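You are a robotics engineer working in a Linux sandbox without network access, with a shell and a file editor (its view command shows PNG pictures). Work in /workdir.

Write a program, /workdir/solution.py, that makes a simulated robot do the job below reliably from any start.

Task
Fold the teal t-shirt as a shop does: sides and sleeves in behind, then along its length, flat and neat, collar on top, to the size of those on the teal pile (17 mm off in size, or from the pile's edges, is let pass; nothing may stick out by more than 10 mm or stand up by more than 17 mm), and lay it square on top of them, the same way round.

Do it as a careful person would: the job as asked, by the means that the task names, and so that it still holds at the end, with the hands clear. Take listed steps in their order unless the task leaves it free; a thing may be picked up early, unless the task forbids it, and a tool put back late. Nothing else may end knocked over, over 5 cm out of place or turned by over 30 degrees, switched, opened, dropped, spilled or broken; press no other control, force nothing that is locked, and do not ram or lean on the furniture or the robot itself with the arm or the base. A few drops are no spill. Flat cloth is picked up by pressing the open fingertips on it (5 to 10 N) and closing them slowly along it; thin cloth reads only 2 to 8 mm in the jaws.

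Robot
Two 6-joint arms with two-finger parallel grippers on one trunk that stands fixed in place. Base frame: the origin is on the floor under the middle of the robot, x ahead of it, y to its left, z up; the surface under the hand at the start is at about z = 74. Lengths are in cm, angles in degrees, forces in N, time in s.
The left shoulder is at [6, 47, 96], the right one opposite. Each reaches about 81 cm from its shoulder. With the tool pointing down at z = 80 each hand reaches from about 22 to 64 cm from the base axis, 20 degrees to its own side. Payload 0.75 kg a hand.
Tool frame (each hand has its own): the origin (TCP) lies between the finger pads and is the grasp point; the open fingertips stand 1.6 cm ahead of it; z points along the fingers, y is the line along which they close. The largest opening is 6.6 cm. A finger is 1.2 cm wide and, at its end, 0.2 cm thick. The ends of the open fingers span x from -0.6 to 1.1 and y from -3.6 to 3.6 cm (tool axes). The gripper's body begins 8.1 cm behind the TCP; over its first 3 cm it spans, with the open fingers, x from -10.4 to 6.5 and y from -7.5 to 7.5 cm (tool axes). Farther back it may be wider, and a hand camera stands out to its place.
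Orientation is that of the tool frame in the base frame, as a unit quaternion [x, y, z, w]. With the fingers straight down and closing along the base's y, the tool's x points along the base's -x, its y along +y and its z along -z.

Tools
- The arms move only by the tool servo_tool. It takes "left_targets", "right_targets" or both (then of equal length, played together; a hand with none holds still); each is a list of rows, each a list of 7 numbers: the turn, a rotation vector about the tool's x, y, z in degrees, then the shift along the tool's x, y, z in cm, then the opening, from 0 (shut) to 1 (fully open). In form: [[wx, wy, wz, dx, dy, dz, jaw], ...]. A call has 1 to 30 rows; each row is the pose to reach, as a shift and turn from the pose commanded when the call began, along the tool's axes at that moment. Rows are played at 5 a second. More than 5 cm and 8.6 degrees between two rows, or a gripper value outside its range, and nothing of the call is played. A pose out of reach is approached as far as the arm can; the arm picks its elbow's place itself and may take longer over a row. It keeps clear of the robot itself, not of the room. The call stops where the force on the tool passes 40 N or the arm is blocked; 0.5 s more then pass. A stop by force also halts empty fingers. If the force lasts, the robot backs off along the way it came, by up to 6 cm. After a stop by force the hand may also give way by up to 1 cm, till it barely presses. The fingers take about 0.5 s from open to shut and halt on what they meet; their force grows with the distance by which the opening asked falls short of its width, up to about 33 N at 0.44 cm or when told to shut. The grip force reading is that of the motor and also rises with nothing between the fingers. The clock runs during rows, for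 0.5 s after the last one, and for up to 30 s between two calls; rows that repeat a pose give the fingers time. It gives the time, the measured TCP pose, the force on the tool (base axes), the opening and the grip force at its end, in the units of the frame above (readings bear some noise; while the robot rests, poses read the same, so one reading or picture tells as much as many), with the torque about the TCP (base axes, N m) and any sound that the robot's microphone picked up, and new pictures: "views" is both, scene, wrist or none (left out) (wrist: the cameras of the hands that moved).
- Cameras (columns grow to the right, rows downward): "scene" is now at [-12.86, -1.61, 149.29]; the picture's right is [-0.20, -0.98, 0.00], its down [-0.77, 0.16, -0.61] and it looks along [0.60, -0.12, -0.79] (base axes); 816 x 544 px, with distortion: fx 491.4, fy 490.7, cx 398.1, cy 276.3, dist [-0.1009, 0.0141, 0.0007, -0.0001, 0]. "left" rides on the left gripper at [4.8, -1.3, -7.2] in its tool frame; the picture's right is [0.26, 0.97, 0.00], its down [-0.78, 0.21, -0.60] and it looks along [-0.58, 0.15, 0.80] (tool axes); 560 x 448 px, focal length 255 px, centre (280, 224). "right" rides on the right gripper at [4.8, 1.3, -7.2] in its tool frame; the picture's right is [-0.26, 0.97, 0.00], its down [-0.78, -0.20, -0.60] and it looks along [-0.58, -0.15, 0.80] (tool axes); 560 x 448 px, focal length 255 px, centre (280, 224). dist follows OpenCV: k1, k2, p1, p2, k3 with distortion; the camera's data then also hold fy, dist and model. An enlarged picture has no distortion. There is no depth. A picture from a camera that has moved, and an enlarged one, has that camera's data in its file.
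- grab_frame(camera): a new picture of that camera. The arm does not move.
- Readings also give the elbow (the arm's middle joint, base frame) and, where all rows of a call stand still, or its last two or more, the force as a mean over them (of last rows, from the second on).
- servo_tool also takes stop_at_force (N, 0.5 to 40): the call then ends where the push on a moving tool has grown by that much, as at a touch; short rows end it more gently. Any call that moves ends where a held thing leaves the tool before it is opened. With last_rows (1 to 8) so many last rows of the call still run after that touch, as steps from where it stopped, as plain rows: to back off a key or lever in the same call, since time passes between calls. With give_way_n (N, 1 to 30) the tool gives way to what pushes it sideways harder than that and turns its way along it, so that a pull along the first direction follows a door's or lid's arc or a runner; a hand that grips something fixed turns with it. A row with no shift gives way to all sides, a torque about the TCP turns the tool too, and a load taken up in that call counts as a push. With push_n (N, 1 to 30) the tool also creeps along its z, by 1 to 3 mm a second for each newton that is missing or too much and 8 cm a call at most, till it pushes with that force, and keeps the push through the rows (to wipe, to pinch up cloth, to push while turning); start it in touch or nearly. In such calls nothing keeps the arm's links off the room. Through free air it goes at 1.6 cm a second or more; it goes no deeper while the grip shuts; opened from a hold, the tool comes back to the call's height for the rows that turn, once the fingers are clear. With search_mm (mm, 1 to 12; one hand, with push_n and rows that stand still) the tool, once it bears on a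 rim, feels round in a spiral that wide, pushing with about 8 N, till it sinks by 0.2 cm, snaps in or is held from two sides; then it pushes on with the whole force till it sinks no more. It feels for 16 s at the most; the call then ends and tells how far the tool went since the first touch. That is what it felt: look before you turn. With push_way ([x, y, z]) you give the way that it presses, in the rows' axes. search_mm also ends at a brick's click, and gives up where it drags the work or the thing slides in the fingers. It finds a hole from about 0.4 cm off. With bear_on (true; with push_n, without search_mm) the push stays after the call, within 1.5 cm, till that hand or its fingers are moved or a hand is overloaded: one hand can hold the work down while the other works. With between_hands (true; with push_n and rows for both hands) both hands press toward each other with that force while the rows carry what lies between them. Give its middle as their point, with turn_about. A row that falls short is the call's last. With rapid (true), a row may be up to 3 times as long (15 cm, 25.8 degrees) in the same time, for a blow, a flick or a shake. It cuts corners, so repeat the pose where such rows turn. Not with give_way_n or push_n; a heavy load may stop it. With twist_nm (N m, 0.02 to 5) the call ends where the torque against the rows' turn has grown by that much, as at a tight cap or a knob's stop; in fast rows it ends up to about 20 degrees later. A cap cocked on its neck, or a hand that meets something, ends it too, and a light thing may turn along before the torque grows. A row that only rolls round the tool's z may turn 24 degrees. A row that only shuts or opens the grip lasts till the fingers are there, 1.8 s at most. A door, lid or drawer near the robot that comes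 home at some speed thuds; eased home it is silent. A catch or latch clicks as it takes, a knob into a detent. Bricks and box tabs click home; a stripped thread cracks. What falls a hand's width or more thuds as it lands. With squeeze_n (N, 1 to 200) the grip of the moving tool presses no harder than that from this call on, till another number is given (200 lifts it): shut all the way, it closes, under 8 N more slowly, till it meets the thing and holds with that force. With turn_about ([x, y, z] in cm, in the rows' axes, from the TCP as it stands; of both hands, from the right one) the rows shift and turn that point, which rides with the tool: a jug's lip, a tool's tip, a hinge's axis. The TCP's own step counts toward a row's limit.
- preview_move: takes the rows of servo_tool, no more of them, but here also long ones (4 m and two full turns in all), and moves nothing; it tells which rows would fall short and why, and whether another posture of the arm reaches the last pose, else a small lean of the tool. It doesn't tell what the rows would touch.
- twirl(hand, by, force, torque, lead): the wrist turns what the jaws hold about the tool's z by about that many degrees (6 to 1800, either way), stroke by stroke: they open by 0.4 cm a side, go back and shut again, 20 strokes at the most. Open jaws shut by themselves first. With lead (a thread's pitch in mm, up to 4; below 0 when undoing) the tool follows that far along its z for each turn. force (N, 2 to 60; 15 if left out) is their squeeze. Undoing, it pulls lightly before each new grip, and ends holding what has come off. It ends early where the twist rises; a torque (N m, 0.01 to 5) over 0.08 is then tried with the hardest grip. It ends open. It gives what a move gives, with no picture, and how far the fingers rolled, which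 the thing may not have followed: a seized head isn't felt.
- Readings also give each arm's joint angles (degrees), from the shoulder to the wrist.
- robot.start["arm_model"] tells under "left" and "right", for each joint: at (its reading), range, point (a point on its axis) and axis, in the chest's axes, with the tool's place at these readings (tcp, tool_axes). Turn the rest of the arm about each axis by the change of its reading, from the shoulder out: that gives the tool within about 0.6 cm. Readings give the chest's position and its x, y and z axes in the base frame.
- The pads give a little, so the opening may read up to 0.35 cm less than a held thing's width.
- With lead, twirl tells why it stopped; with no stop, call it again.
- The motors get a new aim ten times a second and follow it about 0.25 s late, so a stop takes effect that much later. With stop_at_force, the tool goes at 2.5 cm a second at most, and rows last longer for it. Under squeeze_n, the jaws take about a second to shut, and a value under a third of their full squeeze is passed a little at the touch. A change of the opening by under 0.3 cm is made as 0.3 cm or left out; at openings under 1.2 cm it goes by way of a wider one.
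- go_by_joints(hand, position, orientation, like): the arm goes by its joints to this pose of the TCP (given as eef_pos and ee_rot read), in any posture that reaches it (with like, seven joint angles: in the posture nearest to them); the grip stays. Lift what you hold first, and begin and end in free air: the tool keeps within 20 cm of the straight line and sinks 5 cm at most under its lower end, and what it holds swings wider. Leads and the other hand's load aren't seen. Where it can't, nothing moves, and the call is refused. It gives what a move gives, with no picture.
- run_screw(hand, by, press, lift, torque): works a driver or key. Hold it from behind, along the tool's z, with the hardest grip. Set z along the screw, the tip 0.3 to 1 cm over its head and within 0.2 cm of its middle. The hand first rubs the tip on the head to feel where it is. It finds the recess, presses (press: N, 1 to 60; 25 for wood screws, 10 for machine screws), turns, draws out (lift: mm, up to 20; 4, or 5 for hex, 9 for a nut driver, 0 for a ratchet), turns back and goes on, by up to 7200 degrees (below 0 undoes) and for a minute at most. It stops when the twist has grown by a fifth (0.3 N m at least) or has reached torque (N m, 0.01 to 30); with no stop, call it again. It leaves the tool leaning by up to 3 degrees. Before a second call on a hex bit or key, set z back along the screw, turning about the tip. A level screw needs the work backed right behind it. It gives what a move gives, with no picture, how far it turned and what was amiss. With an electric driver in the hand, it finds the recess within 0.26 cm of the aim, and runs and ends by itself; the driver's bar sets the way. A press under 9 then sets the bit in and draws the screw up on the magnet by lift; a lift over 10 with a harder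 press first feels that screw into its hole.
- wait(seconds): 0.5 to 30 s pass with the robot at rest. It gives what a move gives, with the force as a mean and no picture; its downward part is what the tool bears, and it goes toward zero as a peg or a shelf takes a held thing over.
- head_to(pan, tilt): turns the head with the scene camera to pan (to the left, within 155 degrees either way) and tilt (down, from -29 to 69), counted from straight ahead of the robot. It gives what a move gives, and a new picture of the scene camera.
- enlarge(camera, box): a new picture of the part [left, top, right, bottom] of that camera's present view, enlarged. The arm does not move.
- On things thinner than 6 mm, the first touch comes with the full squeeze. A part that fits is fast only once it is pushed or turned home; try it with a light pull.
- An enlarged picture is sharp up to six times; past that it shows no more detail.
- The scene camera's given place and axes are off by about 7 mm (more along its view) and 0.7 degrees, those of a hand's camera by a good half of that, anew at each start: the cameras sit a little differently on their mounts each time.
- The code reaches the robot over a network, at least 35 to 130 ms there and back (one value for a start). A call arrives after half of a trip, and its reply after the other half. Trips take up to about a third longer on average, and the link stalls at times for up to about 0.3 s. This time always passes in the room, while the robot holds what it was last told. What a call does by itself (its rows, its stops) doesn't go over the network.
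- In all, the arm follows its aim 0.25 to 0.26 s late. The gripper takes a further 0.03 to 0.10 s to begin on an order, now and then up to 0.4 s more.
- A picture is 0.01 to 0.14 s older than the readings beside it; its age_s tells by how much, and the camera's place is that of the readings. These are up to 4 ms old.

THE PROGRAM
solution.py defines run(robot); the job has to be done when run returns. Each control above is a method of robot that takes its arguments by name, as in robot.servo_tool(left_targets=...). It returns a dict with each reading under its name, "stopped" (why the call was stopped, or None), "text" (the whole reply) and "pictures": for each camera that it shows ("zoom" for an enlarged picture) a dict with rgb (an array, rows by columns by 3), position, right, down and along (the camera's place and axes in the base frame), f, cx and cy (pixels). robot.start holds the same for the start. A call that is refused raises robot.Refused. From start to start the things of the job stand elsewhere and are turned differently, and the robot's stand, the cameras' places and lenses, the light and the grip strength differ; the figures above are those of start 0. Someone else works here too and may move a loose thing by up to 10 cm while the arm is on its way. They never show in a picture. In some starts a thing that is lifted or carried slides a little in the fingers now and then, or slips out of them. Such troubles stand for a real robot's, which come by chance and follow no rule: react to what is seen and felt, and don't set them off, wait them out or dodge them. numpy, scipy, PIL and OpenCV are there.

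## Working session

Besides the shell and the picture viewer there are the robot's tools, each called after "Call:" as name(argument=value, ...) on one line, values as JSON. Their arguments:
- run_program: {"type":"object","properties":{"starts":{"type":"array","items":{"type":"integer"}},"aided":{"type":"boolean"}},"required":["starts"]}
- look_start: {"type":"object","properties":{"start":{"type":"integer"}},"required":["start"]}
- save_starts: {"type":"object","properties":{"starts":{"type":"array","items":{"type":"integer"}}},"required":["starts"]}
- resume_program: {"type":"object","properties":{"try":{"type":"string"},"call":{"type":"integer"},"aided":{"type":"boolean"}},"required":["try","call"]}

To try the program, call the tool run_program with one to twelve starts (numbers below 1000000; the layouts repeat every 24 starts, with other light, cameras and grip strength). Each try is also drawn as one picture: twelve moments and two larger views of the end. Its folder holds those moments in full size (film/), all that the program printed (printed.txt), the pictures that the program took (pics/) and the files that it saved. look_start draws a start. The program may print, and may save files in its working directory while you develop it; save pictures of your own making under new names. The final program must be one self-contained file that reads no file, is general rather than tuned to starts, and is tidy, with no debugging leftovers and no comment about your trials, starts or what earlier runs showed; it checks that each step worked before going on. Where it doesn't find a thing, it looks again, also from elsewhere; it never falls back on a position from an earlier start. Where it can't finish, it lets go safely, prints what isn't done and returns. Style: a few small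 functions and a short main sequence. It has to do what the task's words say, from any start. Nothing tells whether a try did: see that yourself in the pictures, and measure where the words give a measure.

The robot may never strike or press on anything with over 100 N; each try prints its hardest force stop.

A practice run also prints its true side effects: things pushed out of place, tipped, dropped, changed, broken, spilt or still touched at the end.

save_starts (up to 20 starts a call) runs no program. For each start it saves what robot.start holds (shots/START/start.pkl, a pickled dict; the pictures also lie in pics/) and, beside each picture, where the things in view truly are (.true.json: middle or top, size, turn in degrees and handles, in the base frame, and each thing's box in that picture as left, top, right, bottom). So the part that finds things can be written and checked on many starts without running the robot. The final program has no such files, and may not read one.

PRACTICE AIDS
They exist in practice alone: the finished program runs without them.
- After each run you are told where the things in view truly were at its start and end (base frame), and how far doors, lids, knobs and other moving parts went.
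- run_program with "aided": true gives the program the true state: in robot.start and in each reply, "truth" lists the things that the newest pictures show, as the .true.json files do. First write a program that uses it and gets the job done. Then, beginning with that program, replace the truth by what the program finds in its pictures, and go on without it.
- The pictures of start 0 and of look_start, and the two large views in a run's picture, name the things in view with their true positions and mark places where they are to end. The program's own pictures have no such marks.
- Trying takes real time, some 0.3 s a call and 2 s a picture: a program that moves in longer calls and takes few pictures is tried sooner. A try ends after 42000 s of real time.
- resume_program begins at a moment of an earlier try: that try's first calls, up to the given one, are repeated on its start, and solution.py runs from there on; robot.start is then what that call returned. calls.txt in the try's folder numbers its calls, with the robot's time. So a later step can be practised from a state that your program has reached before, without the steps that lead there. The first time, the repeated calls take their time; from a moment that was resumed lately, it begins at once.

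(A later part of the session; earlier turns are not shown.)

```bash
cd /workdir; sed -n 420,820p dev/main.py
```

```text
def inward(outline, point):
    return unit(outline[norm(outline - point) < 4.5].mean(0) - point)


# ------------------------------------------------------------------- shirt

HALF = np.array([(0, -1.0), (2.8, -0.7), (5, 0), (6, -1.1), (14, -3.7), (20, -7.2), (25.2, -10.6), (19.8, -19.3),
                 (16.4, -17.7), (16.3, -43.5), (0, -43.5)])
WIDTH, LENGTH, PILE, LADEN, FRONT = 18.6, 22.4, 4.2, 9.4, 0.031


def along(half, step=0.5):
    """Evenly spaced points round a shape given by its right half, and its outward normals there."""
    polygon, points, normals = np.vstack([half, half[-2:0:-1] * [-1, 1]]), [], []
    for a, b in zip(polygon, np.roll(polygon, -1, 0)):
        count = max(1, int(norm(b - a) / step))
        points.extend(a + (b - a) * (np.arange(count)[:, None] + 0.5) / count)
        normals.extend([way(angle(b - a) + 90)] * count)
    return np.array(points), np.array(normals)


EDGE, NORMALS = along(HALF)
YOKE = (EDGE[:, 1] > -9) & (EDGE[:, 0] > -8) & (EDGE[:, 0] < 14)
SLEEVE = (EDGE[:, 1] > -19.4) & (EDGE[:, 0] > 16.5) & (NORMALS[:, 0] > 0)
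CORNER, HEM = norm(EDGE - HALF[-2]) < 10, EDGE[:, 1] < -29


class Frame:
    """Places on a flat thing: across it to the right, and along it toward its collar."""

    def __init__(self, origin, heading):
        self.origin, self.heading = np.array(origin, float), heading
        self.axes = np.array([way(heading - 90), way(heading)])

    def __call__(self, *place):
        return self.origin + np.squeeze(place) @ self.axes

    def local(self, xy):
        return (xy - self.origin) @ self.axes.T


def edge_distance(outline):
    """Distance from the outline, negative inside, as a function of places on the table."""
    mask = np.uint8(filled(outline))
    field = (cv2.distanceTransform(1 - mask, cv2.DIST_L2, 5) - cv2.distanceTransform(mask, cv2.DIST_L2, 5)) / SCALE
    return lambda xy: map_coordinates(field, np.moveaxis(to_map(xy), -1, 0)[::-1], order=1, mode="nearest")


def refit(outline, frame, points, normals):
    """The frame moved so that these points of the shape lie on the outline, and which of them then do."""
    distance = edge_distance(outline)

    def gaps(frame):
        place, out = frame(points), 0.5 * normals @ frame.axes
        return np.where(distance(place + out) - distance(place - out) > 0.6, distance(place), 9)

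    for slack in (2.5, 1.5, 1.0):
        near = points[np.abs(gaps(frame)) < slack]
        if len(near) > 5:
            start = np.array([*frame.origin, frame.heading])
            best = least_squares(lambda v: np.append(distance(Frame(v[:2], v[2])(near)), 0.1 * (v - start)), start,
                                 loss="soft_l1", f_scale=0.3, diff_step=1e-3).x
            frame = Frame(best[:2], best[2])
    return frame, np.abs(gaps(frame)) < 0.9


def match(outline, part, guess, shift, spin):
    """The frame near the guess in which this part of the shirt's edge follows the outline, and the share that does."""
    points, normals, distance = EDGE[part], NORMALS[part], edge_distance(outline)
    anchor = points[norm(points - points.mean(0)).argmin()]
    away = norm(outline[::4] - guess(anchor))
    places, best = outline[::4][away < max(shift, away.min() + 1)], (np.inf,)
    for heading in guess.heading + np.arange(-spin, spin + 1, 3):
        frame = Frame((0, 0), heading)
        cost = sum(np.minimum(abs(distance(places[:, None] + frame(points - depth * normals - anchor)) + depth), 1.2)
                   for depth in (0, 1.2)).mean(1)
        if cost.min() < best[0]:
            best = cost.min(), Frame(places[cost.argmin()] - frame(anchor), heading)
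    frame, on_edge = refit(outline, best[1], points, normals)
    return frame, on_edge.mean()


def neckline(view, frame):
    """How clearly the seam of the deep neckline, which only the front has, can be followed round the collar."""
    t, r = np.meshgrid(np.linspace(0, 1.15, 23), np.arange(3.4, 7.9, 0.1), indexing="ij")
    pixels = to_map(frame(np.dstack([r * np.sin(t), -1.2 - r * np.cos(t)])))
    grey = map_coordinates(np.log(cv2.GaussianBlur(view[..., 1:].mean(2), (0, 0), 0.8) + 5), pixels.T[::-1], order=1).T
    dark = np.clip(np.minimum(grey[:, 6:], grey[:, :-6]) - grey[:, 3:-3], -0.08, 0.08)
    best = np.zeros_like(dark[0])
    for ray in dark:
        best = ray + maximum_filter1d(best, 3)
    return best.max() / len(dark)


def rim(local, across):
    """How far a shape reaches forward at these places across it."""
    return np.array([max(local[abs(local[:, 0] - u) < 0.3, 1], default=0) for u in across])


def rectangle(outline, heading=None):
    """The middle of a folded shirt, headed as near to the heading as it lies, or else toward its collar's notch."""
    middle, _, side = cv2.minAreaRect(np.float32(outline))
    if heading is not None:
        return Frame(middle, heading + wrap(side - heading, 90))

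    def notch(frame):
        ends = rim(frame.local(outline), np.arange(-7, 7.1, 0.5))
        return min(ends[:9].max(), ends[-9:].max()) - ends[10:19].min()
    return max((Frame(middle, wrap(side + 90 * k)) for k in range(4)), key=notch)


class FlatShirt:
    """How the yoke, the far sleeve and the far hem corner of a spread shirt lie."""

    def __init__(self, view, outline):
        whole, _ = match(outline, YOKE | SLEEVE, Frame((43, 41), 84), 16, 24)
        self.top, top = match(outline, YOKE, whole, 4, 9)
        self.low, low = match(outline, CORNER, whole, 16, 39)
        self.sleeve, sleeve = match(outline, SLEEVE, self.top, 7, 21)
        corner = self.top.local(self.low(HALF[-2]))
        self.outline, self.face_up = outline, neckline(view, self.top) > FRONT
        self.spread = top > 0.72 and low > 0.72 and norm(corner - HALF[-2]) < 15 and corner[1] < -35.5
        self.neat = (min(top, low, sleeve) > 0.8 and abs(self.low.heading - self.top.heading) < 6.5
                     and corner[1] < -41.9 and area(outline) > 1040 and self.top.local(outline)[:, 0].min() > -12.5)
        log("flat", self.top.origin, np.array([self.top.heading, self.low.heading, self.sleeve.heading, top, low, sleeve]), corner - HALF[-2], "face %.3f" % neckline(view, self.top), "umin %.1f" % self.top.local(outline)[:, 0].min(), self.spread, self.neat)


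def breadth(local, side, rows):
    """How far a shape reaches out to one side at these places along it."""
    return rim(local[:, ::-1] * [1, side], rows)


class Strip:
    """The shirt with both sides folded in: its frame, which begins at the collar, and its size."""

    def __init__(self, outline, heading):
        frame = Frame(outline.mean(0), heading)
        for _ in range(2):
            local = frame.local(outline)
            rows = np.arange(local[:, 1].min() + 3.5, local[:, 1].max() - 4)
            (b, near), (c, far) = (np.polyfit(rows, side * breadth(local, side, rows), 1) for side in (-1, 1))
            frame = Frame(frame((near + far) / 2, 0), frame.heading - np.degrees(np.arctan((b + c) / 2)))
        self.frame = Frame(frame(0, frame.local(outline)[:, 1].max()), frame.heading)
        self.local = local = self.frame.local(outline)
        self.width, self.length = far - near, np.median(rim(-local, np.arange(-6, 7)))
        bulge = abs(local[:, 0]) - self.width / 2 - 0.7 * ((local[:, 0] > 0) & (local[:, 1] > -10))
        self.neat = 17 < self.width < 20.2 and self.length > 41.3 and bulge.max() < 1.6
        log("strip", self.frame.origin, np.array([self.frame.heading, self.length, self.width, bulge.max()]), self.neat, breadth(local, -1, -np.arange(3, 43, 3)).round(1), breadth(local, 1, -np.arange(3, 43, 3)).round(1))

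    def collar_end(self):
        """Points on the outline of the collar end, and their outward normals."""
        points = self.local[::5]
        normals = (np.roll(points, -2, 0) - np.roll(points, 2, 0))[:, ::-1] * [1, -1]
        normals *= np.sign(np.sum(normals * (points - points.mean(0)))) / (norm(normals)[:, None] + 1e-9)
        return points[points[:, 1] > -11], normals[points[:, 1] > -11]


# ------------------------------------------------------------------- scene

class Scene:
    """The arms, the camera, and the shirt and the pile as they were last seen."""

    def __init__(self, robot, arms):
        self.arms, self.eye, self.height = arms, Eye(robot), PILE
        self.eye.calibrate(arms)
        for view in self.eye.views():
            found = sorted(pieces(teal(view))[:2], key=squareness)
            if len(found) == 2:
                self.shirt, self.pile_outline = found
                self.pile = self.home = rectangle(self.eye.raised(self.pile_outline, PILE / 2))
                dump("start", view, found, self.eye.error, self.eye.scene["position"], self.eye.reply.get("truth"), robot.start.get("truth"))
                log("home", self.home.origin, self.home.heading, self.eye.error)
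                return
        raise Trouble("the shirt and the pile cannot be told apart")

    def spot_pile(self, mask, guess, square):
        """Takes note of the pile if it shows whole near the guess."""
        for seen in outlines(mask, 360):
            outline = self.eye.raised(seen, self.height / 2)
            frame = rectangle(outline, guess.heading if self.height > PILE else None)
            log("  pile?", frame.origin, np.array([frame.heading, area(outline), squareness(outline)]))
            if area(outline) < 370 + 35 * self.height and squareness(outline) > square:
                if norm(frame.origin - guess.origin) < 15 or self.height == PILE and squareness(outline) > 0.88:
                    self.pile, self.pile_outline = frame, seen
                    return True
        return False

    def find_pile(self, guess):
        for view in self.eye.views():
            mask = teal(view)
            if (self.spot_pile(mask, guess, 0.8 if self.height == PILE else 0.68)
                    or self.spot_pile(mask & ~filled(self.shirt, 0.8), guess, 0.75)):
                return self.pile
        raise Trouble("the pile cannot be made out")

    def look(self, height=0.3):
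        """The outline of the shirt beside the pile. The pile's place follows where someone else puts it."""
        for self.view in self.eye.views():
            mask, was = teal(self.view), self.pile
            if not self.arms.holds("right") and self.spot_pile(mask, was, 0.87) and was is self.home:
                self.home = self.pile
            if norm(self.pile.origin - was.origin) > 1.5: log("PILE MOVED", self.pile.origin - was.origin)  # dev
            mask &= ~filled(self.pile_outline, 0.7)
            mask &= ~filled(self.pile_outline, 3) | (cv2.morphologyEx(np.uint8(mask), cv2.MORPH_OPEN, np.ones((18, 18))) > 0)
            for self.shirt in outlines(mask)[:1]:
                note(self)  # dev
                return self.eye.raised(self.shirt, height)
        raise Trouble("the shirt cannot be seen")

    def look_at_both(self):
        """The outline of the pile together with the shirt that lies on it."""
        for self.view in self.eye.views():
            for self.shirt in sorted(outlines(teal(self.view), 300), key=lambda o: norm(o - self.pile.origin).min())[:1]:
                note(self)  # dev
                return self.eye.raised(self.shirt, 0.6)
        raise Trouble("the shirt cannot be seen")

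    def take(self, grip, spots, **options):
        """Grips the shirt at each hand's (place, direction); after a miss, deeper and more firmly."""
        for force in (7, 9.5, 12):
            grip(spots, force, **options)
            spots = {h: (xy + unit(self.shirt.mean(0) - xy), closing)
                     for h, (xy, closing) in spots.items() if not self.arms.holds(h)}
            if not spots:
                return
            log("MISS", list(spots))
            self.arms.move({h: [self.arms.shifted(h, by * UP, 0.7) for by in (0, 6)] for h in spots})
        raise Trouble("the fingers miss the cloth")


# -------------------------------------------------------------------- pile

ASIDE, STATION, CLEAR = Frame((42, -22), -89), Frame((38.8, -9.2), -89), np.array([44, -33])


def slide(arms, start, goal):
    """Presses the right hand's open fingertips on the bare pile and leads it to the goal; tells how far it got.

    The pile follows a turn of the wrist only while it slides, so a short way gets loops."""
    spin, gap, toward = goal.heading - start.heading, goal.origin - start.origin, angle(CLEAR - start.origin)
    far = max(start, goal, key=lambda frame: norm(frame.origin - SHOULDER["right"][:2]))
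    inside = SHOULDER["right"][:2] - far.origin
    spot = far.local(far.origin + np.clip(norm(inside) - 54, 0, 6) * unit(inside))
    yaw = bearing("right", start.origin + gap / 2) - spin / 2
    loops = np.ceil(max(0, abs(spin) / 2 - norm(gap)) / 25)

    def frame(t):
        bulge = 4 * (way(toward) - way(toward + 360 * loops * t))
        return Frame(start.origin + t * gap + bulge, start.heading + t * spin)

    def waypoint(t, lag):
        return at(frame(t)(spot), PILE) + lag, tool(yaw + t * spin), 1.0

    arms.press({"right": (*within_reach("right", *waypoint(0, 0)[:2]), 1.0)}, 11)
    lag = arms.aim["right"][0] - waypoint(0, 0)[0]
    stages = int(np.ceil((norm(gap) + 25 * loops + abs(spin) / 8) / 8))
    for stage in range(stages):
        lag -= 0.5 * np.clip(11 - arms.reply["right_ft_force"][2], -8, 8) * give("right", arms.aim["right"][0], UP)
        if not arms.move({"right": [waypoint((stage + k / 4) / stages, lag) for k in (1, 2, 3, 4)]}, step=2.6):
            break
    arms.move({"right": [arms.shifted("right", by * UP) for by in (2, 7)]})
    arms.park("right")
    return frame((stage + 1) / stages)


def slide_pile(scene, goal, cm, degrees):
    """Slides the bare pile to within so much of the goal."""
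    for left in range(6, -1, -1):
        pile = scene.find_pile(scene.pile)
        gap, spin = goal.origin - pile.origin, wrap(goal.heading - pile.heading)
        log("pile", pile.origin, round(pile.heading, 1), "off", gap, round(spin, 1))
        if norm(gap) < cm and abs(spin) < degrees:
            return
        need(left, "the pile does not slide")
        spin *= 1.15 * (abs(spin) > degrees / 2)
        scene.pile = slide(scene.arms, pile, Frame(goal.origin + 0.3 * unit(gap), pile.heading + spin))


PUSHES = np.array([(hand, face, ahead, curve) for hand in (-1, 1) for face in (0, 90, 180, 270)
                   for ahead in (2.5, 4, 6, 8, 10, 12, 15, 18, 22) for curve in (-2.7, -2.2, -1.1, 0, 1.1, 2.2, 2.7)
                   if face % 180 or abs(curve) < 2.5]).T


def pushed(middle, heading, push, t, back=0.0):
    """The pile's middle and heading part way through a push, and the fingertips' place; places are complex numbers.

    A push is the hand's side, the direction on the pile, the length, and the turn for each centimetre."""
    _, face, ahead, curve = push
    depth = np.where(face % 180, WIDTH, LENGTH) / 2 + 0.4 - 0.8 * np.cos(np.radians(face))
    lever = np.where(face % 180, 1.75, 2.15) * curve
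    half_way, now = (np.exp(1j * np.radians(heading + face + k * t * ahead * curve)) for k in (0.5, 1))
    middle = middle + t * ahead * half_way
    return middle, heading + t * ahead * curve, middle - now * (depth + back + 1j * lever)


def possible(middle, heading):
    """Which pushes keep the pile on the free table, and let the hand lean away from the shirt on it."""
    fine = True
    for t, back in ((0, 3), (0, 0), (0.5, 0), (1, 0)):
        there, turned, tips = pushed(middle, heading, PUSHES, t, back)
        toward, axis = np.exp(1j * np.radians(turned + PUSHES[1])), np.exp(1j * np.radians(turned))
        out = (tips - 6 - 47j * PUSHES[0]) / toward
        wrist = out - np.clip(out.real, 4 - 2 * back, 11) - 1j * np.clip(out.imag, -4.2, 4.2)
        fine &= (abs(wrist) < REACH - 0.4) & (tips.real > 26.5 + (3 - back) * np.maximum(toward.real, 0))
        fine &= (there.real - 11.4 * abs(axis.real) - 9.4 * abs(axis.imag) > 23.5) & (there.imag > -48) | (t == 0)
    return fine


def plan_push(pile, goal):
    """The first of the fewest pushes that bring the pile near the goal, if any do.

    It aims a little toward the clear middle, where the pile can be pushed from every side."""
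    aim = complex(*goal.origin + min(0.16 * norm(CLEAR - goal.origin), 1.8) * unit(CLEAR - goal.origin))

    def cost(middle, heading):
        return np.maximum(abs(middle - aim), 1) + 0.25 * np.maximum(abs(heading - goal.heading) - 11, 0)

    middle, heading, first = np.array([complex(*pile.origin)]), np.array([pile.heading]), None
    best = cost(middle, heading)[0] - 0.3, None
    for count in range(5):
        origin, choice = np.nonzero(possible(middle[:, None], heading[:, None]))
        middle, heading, _ = pushed(middle[origin], heading[origin], PUSHES[:, choice], 1)
        first, costs = first[origin] if count else choice, cost(middle, heading) + 2.2 * count
        order = np.argsort(costs)
        cells = np.round(np.c_[middle.real / 3, middle.imag / 3, heading / 12][order]) @ [1e4, 1e2, 1]
        keep = order[np.sort(np.unique(cells, return_index=True)[1])[:400]]
        if len(keep) and costs[keep[0]] < best[0]:
            best = costs[keep[0]], PUSHES[:, first[keep[0]]]
        middle, heading, first = middle[keep], heading[keep], first[keep]
    return best[1]


def pushing_pose(hand, xy, toward, facing):
    """A waypoint for a push low on the pile: both fingertips square to it, the wrist well behind them."""
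    best = np.clip(3 * (xy[0] - 26) / max(way(toward)[0], 0.1), 0, 18)
    lean, roll = (a.ravel() for a in np.meshgrid(np.arange(-36, 37, 2), np.arange(-24, 25)))
    wrist = xy + (HAND + TIP) * np.sin(np.radians(np.c_[-lean, roll * way(lean)[0]])) @ [way(toward), way(toward + 90)]
    short = np.maximum(norm(wrist - SHOULDER[hand][:2]) - REACH + 0.4, 0)
    k = np.argmin(abs(lean - best) + 12 * np.maximum(min(best, 10) - lean, 0) + 3 * abs(roll) + 100 * short)
    R = tilted(tilted(tool(toward + facing), toward + 180, lean[k]), toward + 90, roll[k])
    height = np.interp(norm(xy - SHOULDER[hand][:2]), (30, 50), (1.0, 0.1))
    return at(xy, height + 2.8 * abs(R[2, 1]) + 0.6 * abs(R[2, 0])), R, 0.85


def push_pile(arms, pile, push):
    """Makes the push with open fingers, and tells where the pile should then lie."""
    hand = "left" if push[0] > 0 else "right"
    stages = [pushed(complex(*pile.origin), pile.heading, push, t, back)
              for t, back in ((0, 3.5), (0, 1.5), *((t, 0) for t in np.linspace(0, 1, 6)), (1, 2.5))]
    tips = [(np.array([tip.real, tip.imag]), heading + push[1]) for _, heading, tip in stages]
    facing = 180 * (abs(wrap(tips[5][1] - bearing(hand, tips[5][0]))) > 90)
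    path = [pushing_pose(hand, xy, toward, facing) for xy, toward in tips]
    p, R, jaw = path[0]
    arms.move({hand: [(p + 18 * UP, R, jaw), (p + 10 * UP, R, jaw)]}, step=FAST)
    whole = arms.move({hand: path[:2]}, step=3) and arms.move({hand: path[2:-1]}, step=2.6)
    arms.move({hand: [path[-1] if whole else arms.shifted(hand, 0)]})
    arms.park(hand)
    middle, heading, _ = stages[-1 if whole else 4]
    return Frame((middle.real, middle.imag), heading)


def push_pile_home(scene):
    """Pushes the pile back to its place by its sides, so that the shirt on it is not touched."""
    for left in range(12, -1, -1):
        pile, home = scene.find_pile(scene.pile), scene.home
        off = max(norm(pile.origin - home.origin) / 2.8, abs(pile.heading - home.heading) / 18)
        push = plan_push(pile, home) if off > 1 and left else None
        log("pile", pile.origin, round(pile.heading, 1), "off %.2f" % off, push)
        verdict(scene, None)  # dev
        if push is None:
            return need(off < 1.5, "the pile is not back in its place")
        scene.pile = push_pile(scene.arms, pile, push)
        log("expect", scene.pile.origin, round(scene.pile.heading, 1))


# --------------------------------------------------------------- spreading

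def end_of(outline, hand, score):
    """A spot for a pinch across that end of the cloth which scores highest of those in the hand's reach."""
    within = (norm(outline - SHOULDER[hand][:2]) < 72) & (outline[:, 0] > 25.5)
    end = outline[np.where(within, score, -np.inf).argmax()]
    into = inward(outline, end)
    return np.maximum(end + 2.6 * into, [26.5, -np.inf]), angle(into) + 90


def drag(arms, start, end):
    """Lets the shirt hang from the left hand over the start and lays it out from there to the end."""
    top = at(start, 54), tool(bearing("left", start), 45), 0
    low = end - 8 * unit(np.subtract(end, start))
    arms.carry({"left": [arms.shifted("left", 12 * UP), top, top]})
    if V["shake"]: shake(arms, "left")  # dev
    arms.carry({"left": [(at(low, 6), tool(bearing("left", low), 10), 0), (at(end, 2.5), tool(bearing("left", end)), 0)]})


def lay(arms, top, end, span, widest, low, high):
    """Lets the shirt hang taut between both hands and lays it down toward the robot, its other face up.

    Top and end are the right hand's x and y, and the direction to the left hand.
    The closer the hands, the farther the shirt hangs down, and the higher the laying begins."""
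```

```bash
cd /workdir; sed -n 820,1200p dev/main.py; cat dev/variants.txt; cat dev/build.py
```

```text
    The closer the hands, the farther the shirt hangs down, and the higher the laying begins."""
    top, end = np.array(top, float), np.array(end, float)
    yaw = {h: arms.yaw(h) - angle(arms.place("left") - arms.place("right")) for h in SIDE}
    log("span", span, norm(arms.place("left") - arms.place("right")))

    def pose(hand, t, z):
        *right, line = top + t * (end - top)
        xy = right + span * way(line) * (hand == "left")
        return at(xy, z), upright(hand, xy, yaw[hand] + line, line + 90, 18), 0

    arms.carry({h: [arms.shifted(h, 10 * UP)] + 2 * [pose(h, 0, high)] for h in SIDE})
    while span < widest and span - arms.apart() < 1.4:
        span = min(span + 1.7, widest)
        arms.carry({"left": [pose("left", 0, high)]})
        log("  stretch", round(span, 1), round(span - arms.apart(), 2))
    span = min(span, arms.apart() + 1.2)
    log("taut", round(span, 1))
    if V["shake"] and widest != 39.3: shake(arms, *SIDE)  # dev
    stages = (0.04, np.clip(low + 0.6 * (widest - 4 - span), low, high)), (0.86, 4.5), (1, 1.5)
    arms.carry({h: [pose(h, t, z) for t, z in stages] for h in SIDE}, 3.6)


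def draw_out(scene, spot, floor=0.0):
    """Pinches the shirt at a spot and draws it out on the left of the table, that spot toward the right."""
    scene.take(scene.arms.pinch, {"left": spot}, floor=floor)
    drag(scene.arms, (62, 50), (31, 10))
    scene.height = PILE
    scene.arms.release("left")
    return scene.look()


def make_room(scene):
    """Gets the shirt out of the pile's way and slides the pile aside."""
    if scene.height > PILE:
        draw_out(scene, (scene.pile(-2, -7), 0), PILE + 0.6)
    else:
        outline = scene.look()
        draw_out(scene, end_of(outline, "left", -norm(outline - SHOULDER["left"][:2])))
    slide_pile(scene, ASIDE, 2.5, 8)


def far_corner(outline, toward=25):
    """A spot for the left hand at the corner that stands out farthest in a direction."""
    sharp = norm(outline - uniform_filter1d(outline, 8 * SCALE, axis=0, mode="wrap"))
    return end_of(outline, "left", outline @ way(toward) + 7 * sharp - 30 * (outline[:, 0] < outline[:, 0].mean() + 3))


def take_by_tails(scene, outline):
    """Takes what trails of the shirt, and what trails behind that: mostly a sleeve and the opposite hem corner."""
    scene.take(scene.arms.pinch, {"left": end_of(outline, "left", norm(outline - [31, 10]))})
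    drag(scene.arms, (33, -3), (52, 50))
    outline = scene.look()
    scene.take(scene.arms.pinch, {"right": end_of(outline, "right", norm(outline - [52, 50]))})


def take_across(scene, outline):
    """Takes a shirt that lies fairly open by its far sleeve and its near hem corner."""
    scene.take(scene.arms.pinch, {"left": far_corner(outline), "right": end_of(outline, "right", outline @ way(-128))})


def open_up(scene):
    """Lays the held shirt down, and again by its far corner, till it lies folded from a sleeve to a hem corner."""
    arms = scene.arms
    for left in range(4, -1, -1):
        lay(arms, (62, -1, 90), (29, 0, 86), arms.apart() + 2, 51.5, 36, 44)
        arms.release("left")
        outline = scene.look()
        yoke, share = match(outline, YOKE | SLEEVE, Frame((50, 37), 41), 11, 12)
        _, hem_shows = match(outline, HEM, Frame((15.5, 23), 180), 10, 12)
        log("diag", yoke.origin, np.array([yoke.heading, share, area(outline), hem_shows]))
        if share > 0.86 and yoke.heading > 30:
            return yoke
        need(left and not overdue(scene), "the shirt does not open")
        if hem_shows > 0.78 and area(outline) > 880:
            arms.release("right")
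            take_across(scene, draw_out(scene, far_corner(outline, 35)))
        else:
            scene.take(arms.pinch, {"left": far_corner(outline)})


def turn_over(arms):
    """Lays the shirt, which is held by a shoulder and a hem corner, on its other face."""
    lay(arms, (65, -3, 73), (27.5, 2, 81), min(arms.apart() + 2, 39), 39, 39, 42)
    arms.release(*SIDE)


def spread(scene):
    """Stretches the shirt from a sleeve to the opposite hem corner, then lays it flat by its far side."""
    crowded = scene.height > PILE or scene.pile is scene.home or norm(scene.pile.origin - ASIDE.origin) > 6
    if crowded:
        make_room(scene)
    outline = scene.look()
    (take_across if area(outline) > 930 and not crowded else take_by_tails)(scene, outline)
    yoke = open_up(scene)
    scene.take(scene.arms.pinch, {"left": (yoke(12, -4.8), yoke.heading - 90)})
    turn_over(scene.arms)


# ----------------------------------------------------------------- folding

def fold_over(arms, goals, toward, lean, floor):
    """Carries what each hand holds over an arch to its (place, spin, height of the arch)."""
    paths = {h: [] for h in goals}
    for h, (goal, spin, arch) in goals.items():
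        for degrees in (40, 90, 135, 180):
            t = (1 - way(degrees)[0]) / 2
            xy = arms.place(h) + (goal - arms.place(h)) * t
            height = max(2.5 * (degrees < 90), arch * way(degrees)[1] + (floor + 0.6) * t)
            paths[h].append((at(xy, height), upright(h, xy, arms.yaw(h) + spin * t, toward, lean * t), 0))
    arms.carry(paths, 2.8)
    arms.settle(*goals)


def fold_first_side(scene, shirt):
    """Hangs the shirt by the line of its fold, so that the side falls in behind, and lays it face down."""
    arms, top, low, span = scene.arms, shirt.top, shirt.low, 39.3
    scene.take(arms.gather, {"right": (low(13.5, -41.6), low.heading - 90)})
    scene.take(arms.pinch, {"left": (top(8.9, -3.9), top.heading - 90)})
    lay(arms, (64.5, 0, 74), (26, -2, 78.5), span, span, 36, 41)
    skew = wrap(arms.closing["right"] - low.heading + 90)
    fold_over(arms, {"right": (arms.place("left") - span * way(93.5), 2 * skew, 4.5)}, 0, 10, 0.6)
    arms.release(*SIDE, toward={"left": 180, "right": 0})


def fold_second_side(scene, shirt):
    """Folds the far hem corner and sleeve over a line that lies the pile's width from the first fold."""
    arms, low, sleeve = scene.arms, shirt.low, shirt.sleeve
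    body, rows = Frame(shirt.top.origin, angle(shirt.top.origin - low(0, -43.5))), np.arange(-40, -7)
    first = np.polyfit(rows, -breadth(body.local(shirt.outline), -1, rows), 1)
    shoulder, hem = (body(max(np.polyval(first, v) + WIDTH - 0.8, least), v) for v, least in ((-8, 8.3), (-40, 7)))
    line = Frame(shoulder, angle(shoulder - hem))
    log("first fold", np.polyval(first, [-8, -40]), breadth(body.local(shirt.outline), -1, rows[::3]).round(1))
    scene.take(arms.gather, {"right": (low(14, -41.6), low.heading - 90),
                             "left": (sleeve(22.2, -11.5), line.heading - 90)})
    goals = {}
    for h, beyond in (("left", 0.7), ("right", -0.5)):
        u, v = line.local(arms.place(h))
        spin = np.clip(2 * wrap(line.heading - 90 - arms.closing[h]), -90, 90)
        goals[h] = line(-u - beyond, v), spin, min(u + 1, 7.5)
    close_up(scene, line(0, -12), "held", 1.0)  # dev
    fold_over(arms, goals, line.heading + 90, 25, 1.0)
    wrist_left(scene)  # dev
    arms.release(*SIDE, toward=dict.fromkeys(SIDE, line.heading + 90))
    return line.heading


def flat_shirt(scene):
    outline = scene.look()
    shirt = FlatShirt(scene.view, outline)
    need(shirt.spread, "the shirt does not lie flat")
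    return shirt


def fold_sides(scene):
    """Folds both sides and sleeves in behind, having first turned the shirt face up where it is not."""
    shirt = flat_shirt(scene)
    if not shirt.face_up:
        scene.take(scene.arms.pinch, {"right": (shirt.low(14.3, -41.5), shirt.low.heading - 90),
                                      "left": (shirt.top(12, -4.8), shirt.top.heading - 90)})
        turn_over(scene.arms)
        shirt = flat_shirt(scene)
    need(shirt.face_up, "the front of the shirt does not show")
    fold_first_side(scene, shirt)
    shirt = flat_shirt(scene)
    need(shirt.neat and not shirt.face_up, "the first side is not folded neatly")
    heading = fold_second_side(scene, shirt)
    strip = Strip(scene.look(0.6), heading)
    close_up(scene, strip.frame(0, -21), "strip", 1.35)  # dev
    need(strip.neat, "the second side is not folded neatly")
    return strip


# ----------------------------------------------------------- onto the pile

OVERHANG = 36.4


def line_up(scene, strip):
    """Slides the strip under open fingertips into line with the station, and the pile up to its hem."""
    arms, start = scene.arms, strip.frame
    goal, poses, paths = Frame(STATION(0.3, -17 - strip.length), STATION.heading + 180), {}, {}
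    spots = {"left": (0, -3.6), "right": (0, 5 - strip.length)}
    for h, spot in spots.items():
        R, _ = pinch_pose(h, max(start(spot), goal(spot), key=lambda xy: norm(xy - SHOULDER[h][:2])), start.heading - 90)
        poses[h] = at(start(spot), 0.25 + 1.1 * norm(R[:2, 2])), R, 0.5
    arms.press(poses, 7)
    for h, spot in spots.items():
        by = np.append(goal(spot) - start(spot), 0)
        lag = give(h, poses[h][0], 5 * unit(by)) + np.append(0.2 * SIDE[h] * way(goal.heading), 0)
        R = turn(UP, goal.heading - start.heading) @ poses[h][1]
        paths[h] = [(arms.aim[h][0] + by + then, R, 0.5) for then in (lag, 2 * UP, 7 * UP)]
    arms.move({h: path[:1] for h, path in paths.items()}, step=2)
    arms.move({h: path[1:] for h, path in paths.items()})
    arms.park(*SIDE)
    strip = Strip(scene.look(0.6), goal.heading)
    need(strip.length > 40.5 and norm(strip.frame.origin - goal.origin) < 4, "the shirt does not slide")
    slide_pile(scene, STATION, 1.2, 3.5)
    close_up(scene, scene.pile(0, -10), "station", 1.3)  # dev
    return strip


def take_edges(scene, frame, spots, leans, floor):
    """Gathers both side edges of the strip, each at its hand's (distance from the middle, place along it)."""
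    spots = {h: (frame(SIDE[h] * (u - 2.7), v), frame.heading - 90 * SIDE[h]) for h, (u, v) in spots.items()}
    scene.take(scene.arms.gather, spots, tilt=-1, floor=floor, facing=-90, leans=leans)
    log("held at", {h: frame.local(scene.arms.pose(h)[0][:2]) for h in SIDE})


def draw_hem_onto_pile(scene, strip):
    """Draws the hem end so far onto the pile that the rest, folded over, will just cover it."""
    arms, pile, frame, back = scene.arms, scene.pile, strip.frame, scene.pile.heading + 180
    edge = {h: np.median(breadth(strip.local, side, np.arange(2, 6) - strip.length)) for h, side in SIDE.items()}
    take_edges(scene, frame, {h: (edge[h], 2.6 - strip.length) for h in SIDE}, dict.fromkeys(SIDE, 16), 0)
    held, end = {h: arms.aim[h][1] for h in SIDE}, strip.length - OVERHANG - 2.6

    def paths(*stops):
        return {h: [(at(Frame(xy, heading)(side * (edge[h] - 1.9), 0), PILE + height),
                     tilted(turn(UP, wrap(heading - frame.heading)) @ held[h], heading - 90 * side, 10), 0)
                    for xy, heading, height in stops] for h, side in SIDE.items()}

    arms.carry(paths((frame(0, 0.6 - strip.length), frame.heading, 5), (pile(0, -11), back, 6),
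                     (pile(0, end - 8), back, 4.5)), 2.6)
    tail, rows = Frame(pile.origin, back).local(scene.look_at_both()), np.arange(25, 34)
    off = np.median(breadth(tail, 1, rows) - breadth(tail, -1, rows)) / 2
    back += np.clip(np.degrees(off / (21 + end)), -6, 6)
    log("tail off", off)
    arms.carry(paths((pile(0, end - 4.5), back, 3.2), (pile(0, end), back, 1.6)), 2.2)
    arms.settle(*SIDE)
    arms.release(*SIDE, toward={h: back - 90 * side for h, side in SIDE.items()})


def side_hold(out, side, pitch, roll):
    """A hand at the side edge of a strip: fingers pitched down and inward, and rolled as the held end turns over."""
    return tilted(tool(out - 90), out, 90 - pitch) @ turn(UP, -side * roll)


def fold_collar_over(scene, strip):
    """Takes both shoulders and folds the collar half over the hem half, face up."""
    arms, pile, back, half = scene.arms, scene.pile, scene.pile.heading + 180, strip.width / 2 - 0.15
    outline = scene.look_at_both()
    close_up(scene, pile(0, -12), "drawn", 1.3)  # dev
    local = Frame(pile.origin, back).local(outline)
    yoke, share = refit(outline, Frame(pile(0, -rim(local, np.arange(-7, 8)).max()), back), *strip.collar_end())
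    log("yoke", pile.local(yoke.origin), yoke.heading - back, share.mean())
    need(share.mean() > 0.7 and norm(pile.local(yoke.origin) + [0, OVERHANG]) < 4.5, "the hem did not come onto the pile")
    depths, ends = np.arange(6.25, 9.1, 0.25), {"left": 12.5, "right": 11.9}
    far = {"left": [norm(pile(1.2 - half, ends["left"] - v) - SHOULDER["left"][:2]) > 74.4 for v in depths[:-1]],
           "right": [norm(yoke(-half, -v) - SHOULDER["right"][:2]) > 71.3 for v in depths[:-1]]}
    depth = {h: depths[sum(far[h])] for h in SIDE}
    log("depth", depth)
    take_edges(scene, yoke, {h: (half, -depth[h]) for h in SIDE}, {"left": 0, "right": 26}, 0.2)

    def pose(h, ahead, height, inset, pitch, lean, roll):
        side = SIDE[h]
        R = tilted(side_hold(back - 90 * side, side, pitch + lean / 2 * (side > 0), roll), back, lean * (side < 0))
        return at(pile(side * (inset - half), ahead), PILE + height), R, 0

    def path(h):
        start, end, short = depth[h] - OVERHANG, ends[h] - depth[h], 11 * (h == "right")
        return [pose(h, start + 1.5, 2, 2.1, 78, 0, 20), pose(h, start + 5, 7, 1.8, 66, 0, 60),
                pose(h, start + 12, 10, 1.5, 60, 5, 95), pose(h, -10, 11, 1.3, 58, 12, 125),
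                pose(h, -2, 9.5, 1.2, 60, 22, 150 - short / 2),
                pose(h, end - 1.5, 5.5, 1.1, 64, 30, 170 - short), pose(h, end, 2.4, 1.1, 66, 34, 180 - short)]

    arms.carry({h: path(h) for h in SIDE}, 2.5)
    scene.height = LADEN
    arms.settle(*SIDE)
    arms.release(*SIDE, toward={h: back - 90 * side for h, side in SIDE.items()}, stroke=2.6)


def pat_flat(scene):
    """Presses flat the corners of the fold and the places where the sleeves lie."""
    arms, pile = scene.arms, scene.pile
    for spot in ((7, -9.3), (-7, -9.3), (-5.5, -3.5), (6, -3.5), (-6, 2)):
        R, _ = pinch_pose("right", pile(spot), pile.heading - 90)
        arms.press({"right": (at(pile(spot), PILE + 1.2), R, 0.4)}, 9)
        arms.move({"right": [arms.shifted("right", 6 * UP)]})
        height_now(scene, spot)  # dev
    arms.park("right")


def check_result(scene):
    """Makes sure that the shirt covers the pile, collar over collar, with nothing hanging out."""
    eye, pile = scene.eye, scene.pile
    low, high = pile.local(scene.look_at_both()), pile.local(eye.raised(scene.shirt, 6.3))
    collar = max(neckline(scene.view, lambda p: eye.raised(pile(p * [side, 1] + [u, high[:, 1].max() - 0.3]), -6.2))
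                 for side in (-1, 1) for u in np.arange(-1.5, 1.6, 0.5))
    verdict(scene, None)  # dev
    log("check", low[:, 0].max() - high[:, 0].min(), np.ptp(high[:, 1]), collar)
    need(low[:, 0].max() - high[:, 0].min() < 22 and np.ptp(high[:, 1]) < 25.5, "the shirt sticks out over the pile")
    need(collar > FRONT, "its collar does not lie over those of the pile")


# -------------------------------------------------------------------- main

ATTEMPTS, PATIENCE = 16, 900


def let_go(arms):
    """Puts down on the table whatever the hands still hold, and clears them away."""
    for hand, other, xy in (("right", "left", (38, 12)), ("left", "right", (42, 28))):
        if arms.holds(hand) and not arms.holds(other) and arms.aim[hand][0][2] > TABLE + 10:
            arms.move({hand: [(at(xy, 9), tool(bearing(hand, xy)), 0)]})
        if norm(arms.place(hand) - PARK[hand][:2]) > 5:
            arms.release(hand)


def fold_shirt(scene):
    """Tries from the start till the shirt lies folded on the pile; tells what kept it from that otherwise."""
    for _ in range(ATTEMPTS):
        try:
            experiment(scene)  # dev
            spread(scene)
            strip = line_up(scene, fold_sides(scene))
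            draw_hem_onto_pile(scene, strip)
            fold_collar_over(scene, strip)
            verdict(scene, None)  # dev
            pat_flat(scene)
            return check_result(scene)
        except (Trouble, scene.arms.robot.Refused) as trouble:
            log("TROUBLE", trouble)
            let_go(scene.arms)
            undone = f"The shirt is not folded onto the pile: {trouble}."
        if scene.arms.reply["time"] > PATIENCE or overdue(scene):
            break
    return undone


def run(robot):
    arms = Arms(robot)
    try:
        arms.park(*SIDE)
        scene = Scene(robot, arms)
        undone = fold_shirt(scene)
        print(undone or "The shirt lies folded on the pile.")
        if V.get("half"): return  # dev
        top_view(scene)  # dev
        if scene.height > PILE:
            push_pile_home(scene)
        else:
            slide_pile(scene, scene.home, 2.5, 17)
        top_view(scene)  # dev
    except (Trouble, robot.Refused) as trouble:
        let_go(arms)
        print(f"Not done: {trouble}.")
V = dict(real=8200, shake=START % 2, half=1, cycle=0)
def shake(arms, *hands):
    ups = (6, 6, -5, -5, 6, 6, -5, -5, 6, 6, 0, 0) if len(hands) == 1 else (-9, -9, 1, 1, -9, -9, 1, 1, 0)
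    arms.carry({h: [arms.shifted(h, z * UP) for z in ups] for h in hands}, 14)
def experiment(scene):
    arms = scene.arms; k = V['cycle']; V['cycle'] += 1
    plan = ['fold', 'across', 'heap', 'across', 'fold', 'heap'] if START % 4 < 2 else ['fold', 'across', 'across', 'heap', 'fold', 'across']
    what = plan[k % 6]
    if what == 'heap' and not V.get('forced'): what = 'across'; V['cycle'] -= 1
    V['forced'] = 0; log('CYCLE', k, what)
    if what == 'heap':
        o = scene.look(); scene.take(arms.pinch, {'left': (o.mean(0) + [0, START % 5 * 3 - 6], 90)})
        arms.carry({'left': [(at((46, 22), z), tool(bearing('left', (46, 22)), 20), 0) for z in (38, 38, 10)]}); arms.release('left')
    spread(scene); shirt = flat_shirt(scene)
    if what == 'fold' and shirt.face_up:
        fold_first_side(scene, shirt); shirt = flat_shirt(scene)
        need(shirt.neat and not shirt.face_up, "the first side is not folded neatly")
    V['forced'] = 1
    raise Trouble('FORCED')
import sys,re
s=open('/workdir/dev/main.py').read()
if sys.argv[1:]==['final']:
    out=[l for l in s.split('\n') if not l.strip().startswith(('log(','dump(')) and not l.endswith('# dev')]
    s='\n'.join(out).replace(' or overdue(scene)','').replace(' or V["lenient"]','')
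else:
    a=open('/workdir/dev/aids.txt').read().replace('exec(VARIANTS)',open('/workdir/dev/variants.txt').read())
    s=s.replace('class Trouble(',a+'\n\nclass Trouble(',1)
open('/workdir/solution.py','w').write(s); compile(s,'s','exec')
```

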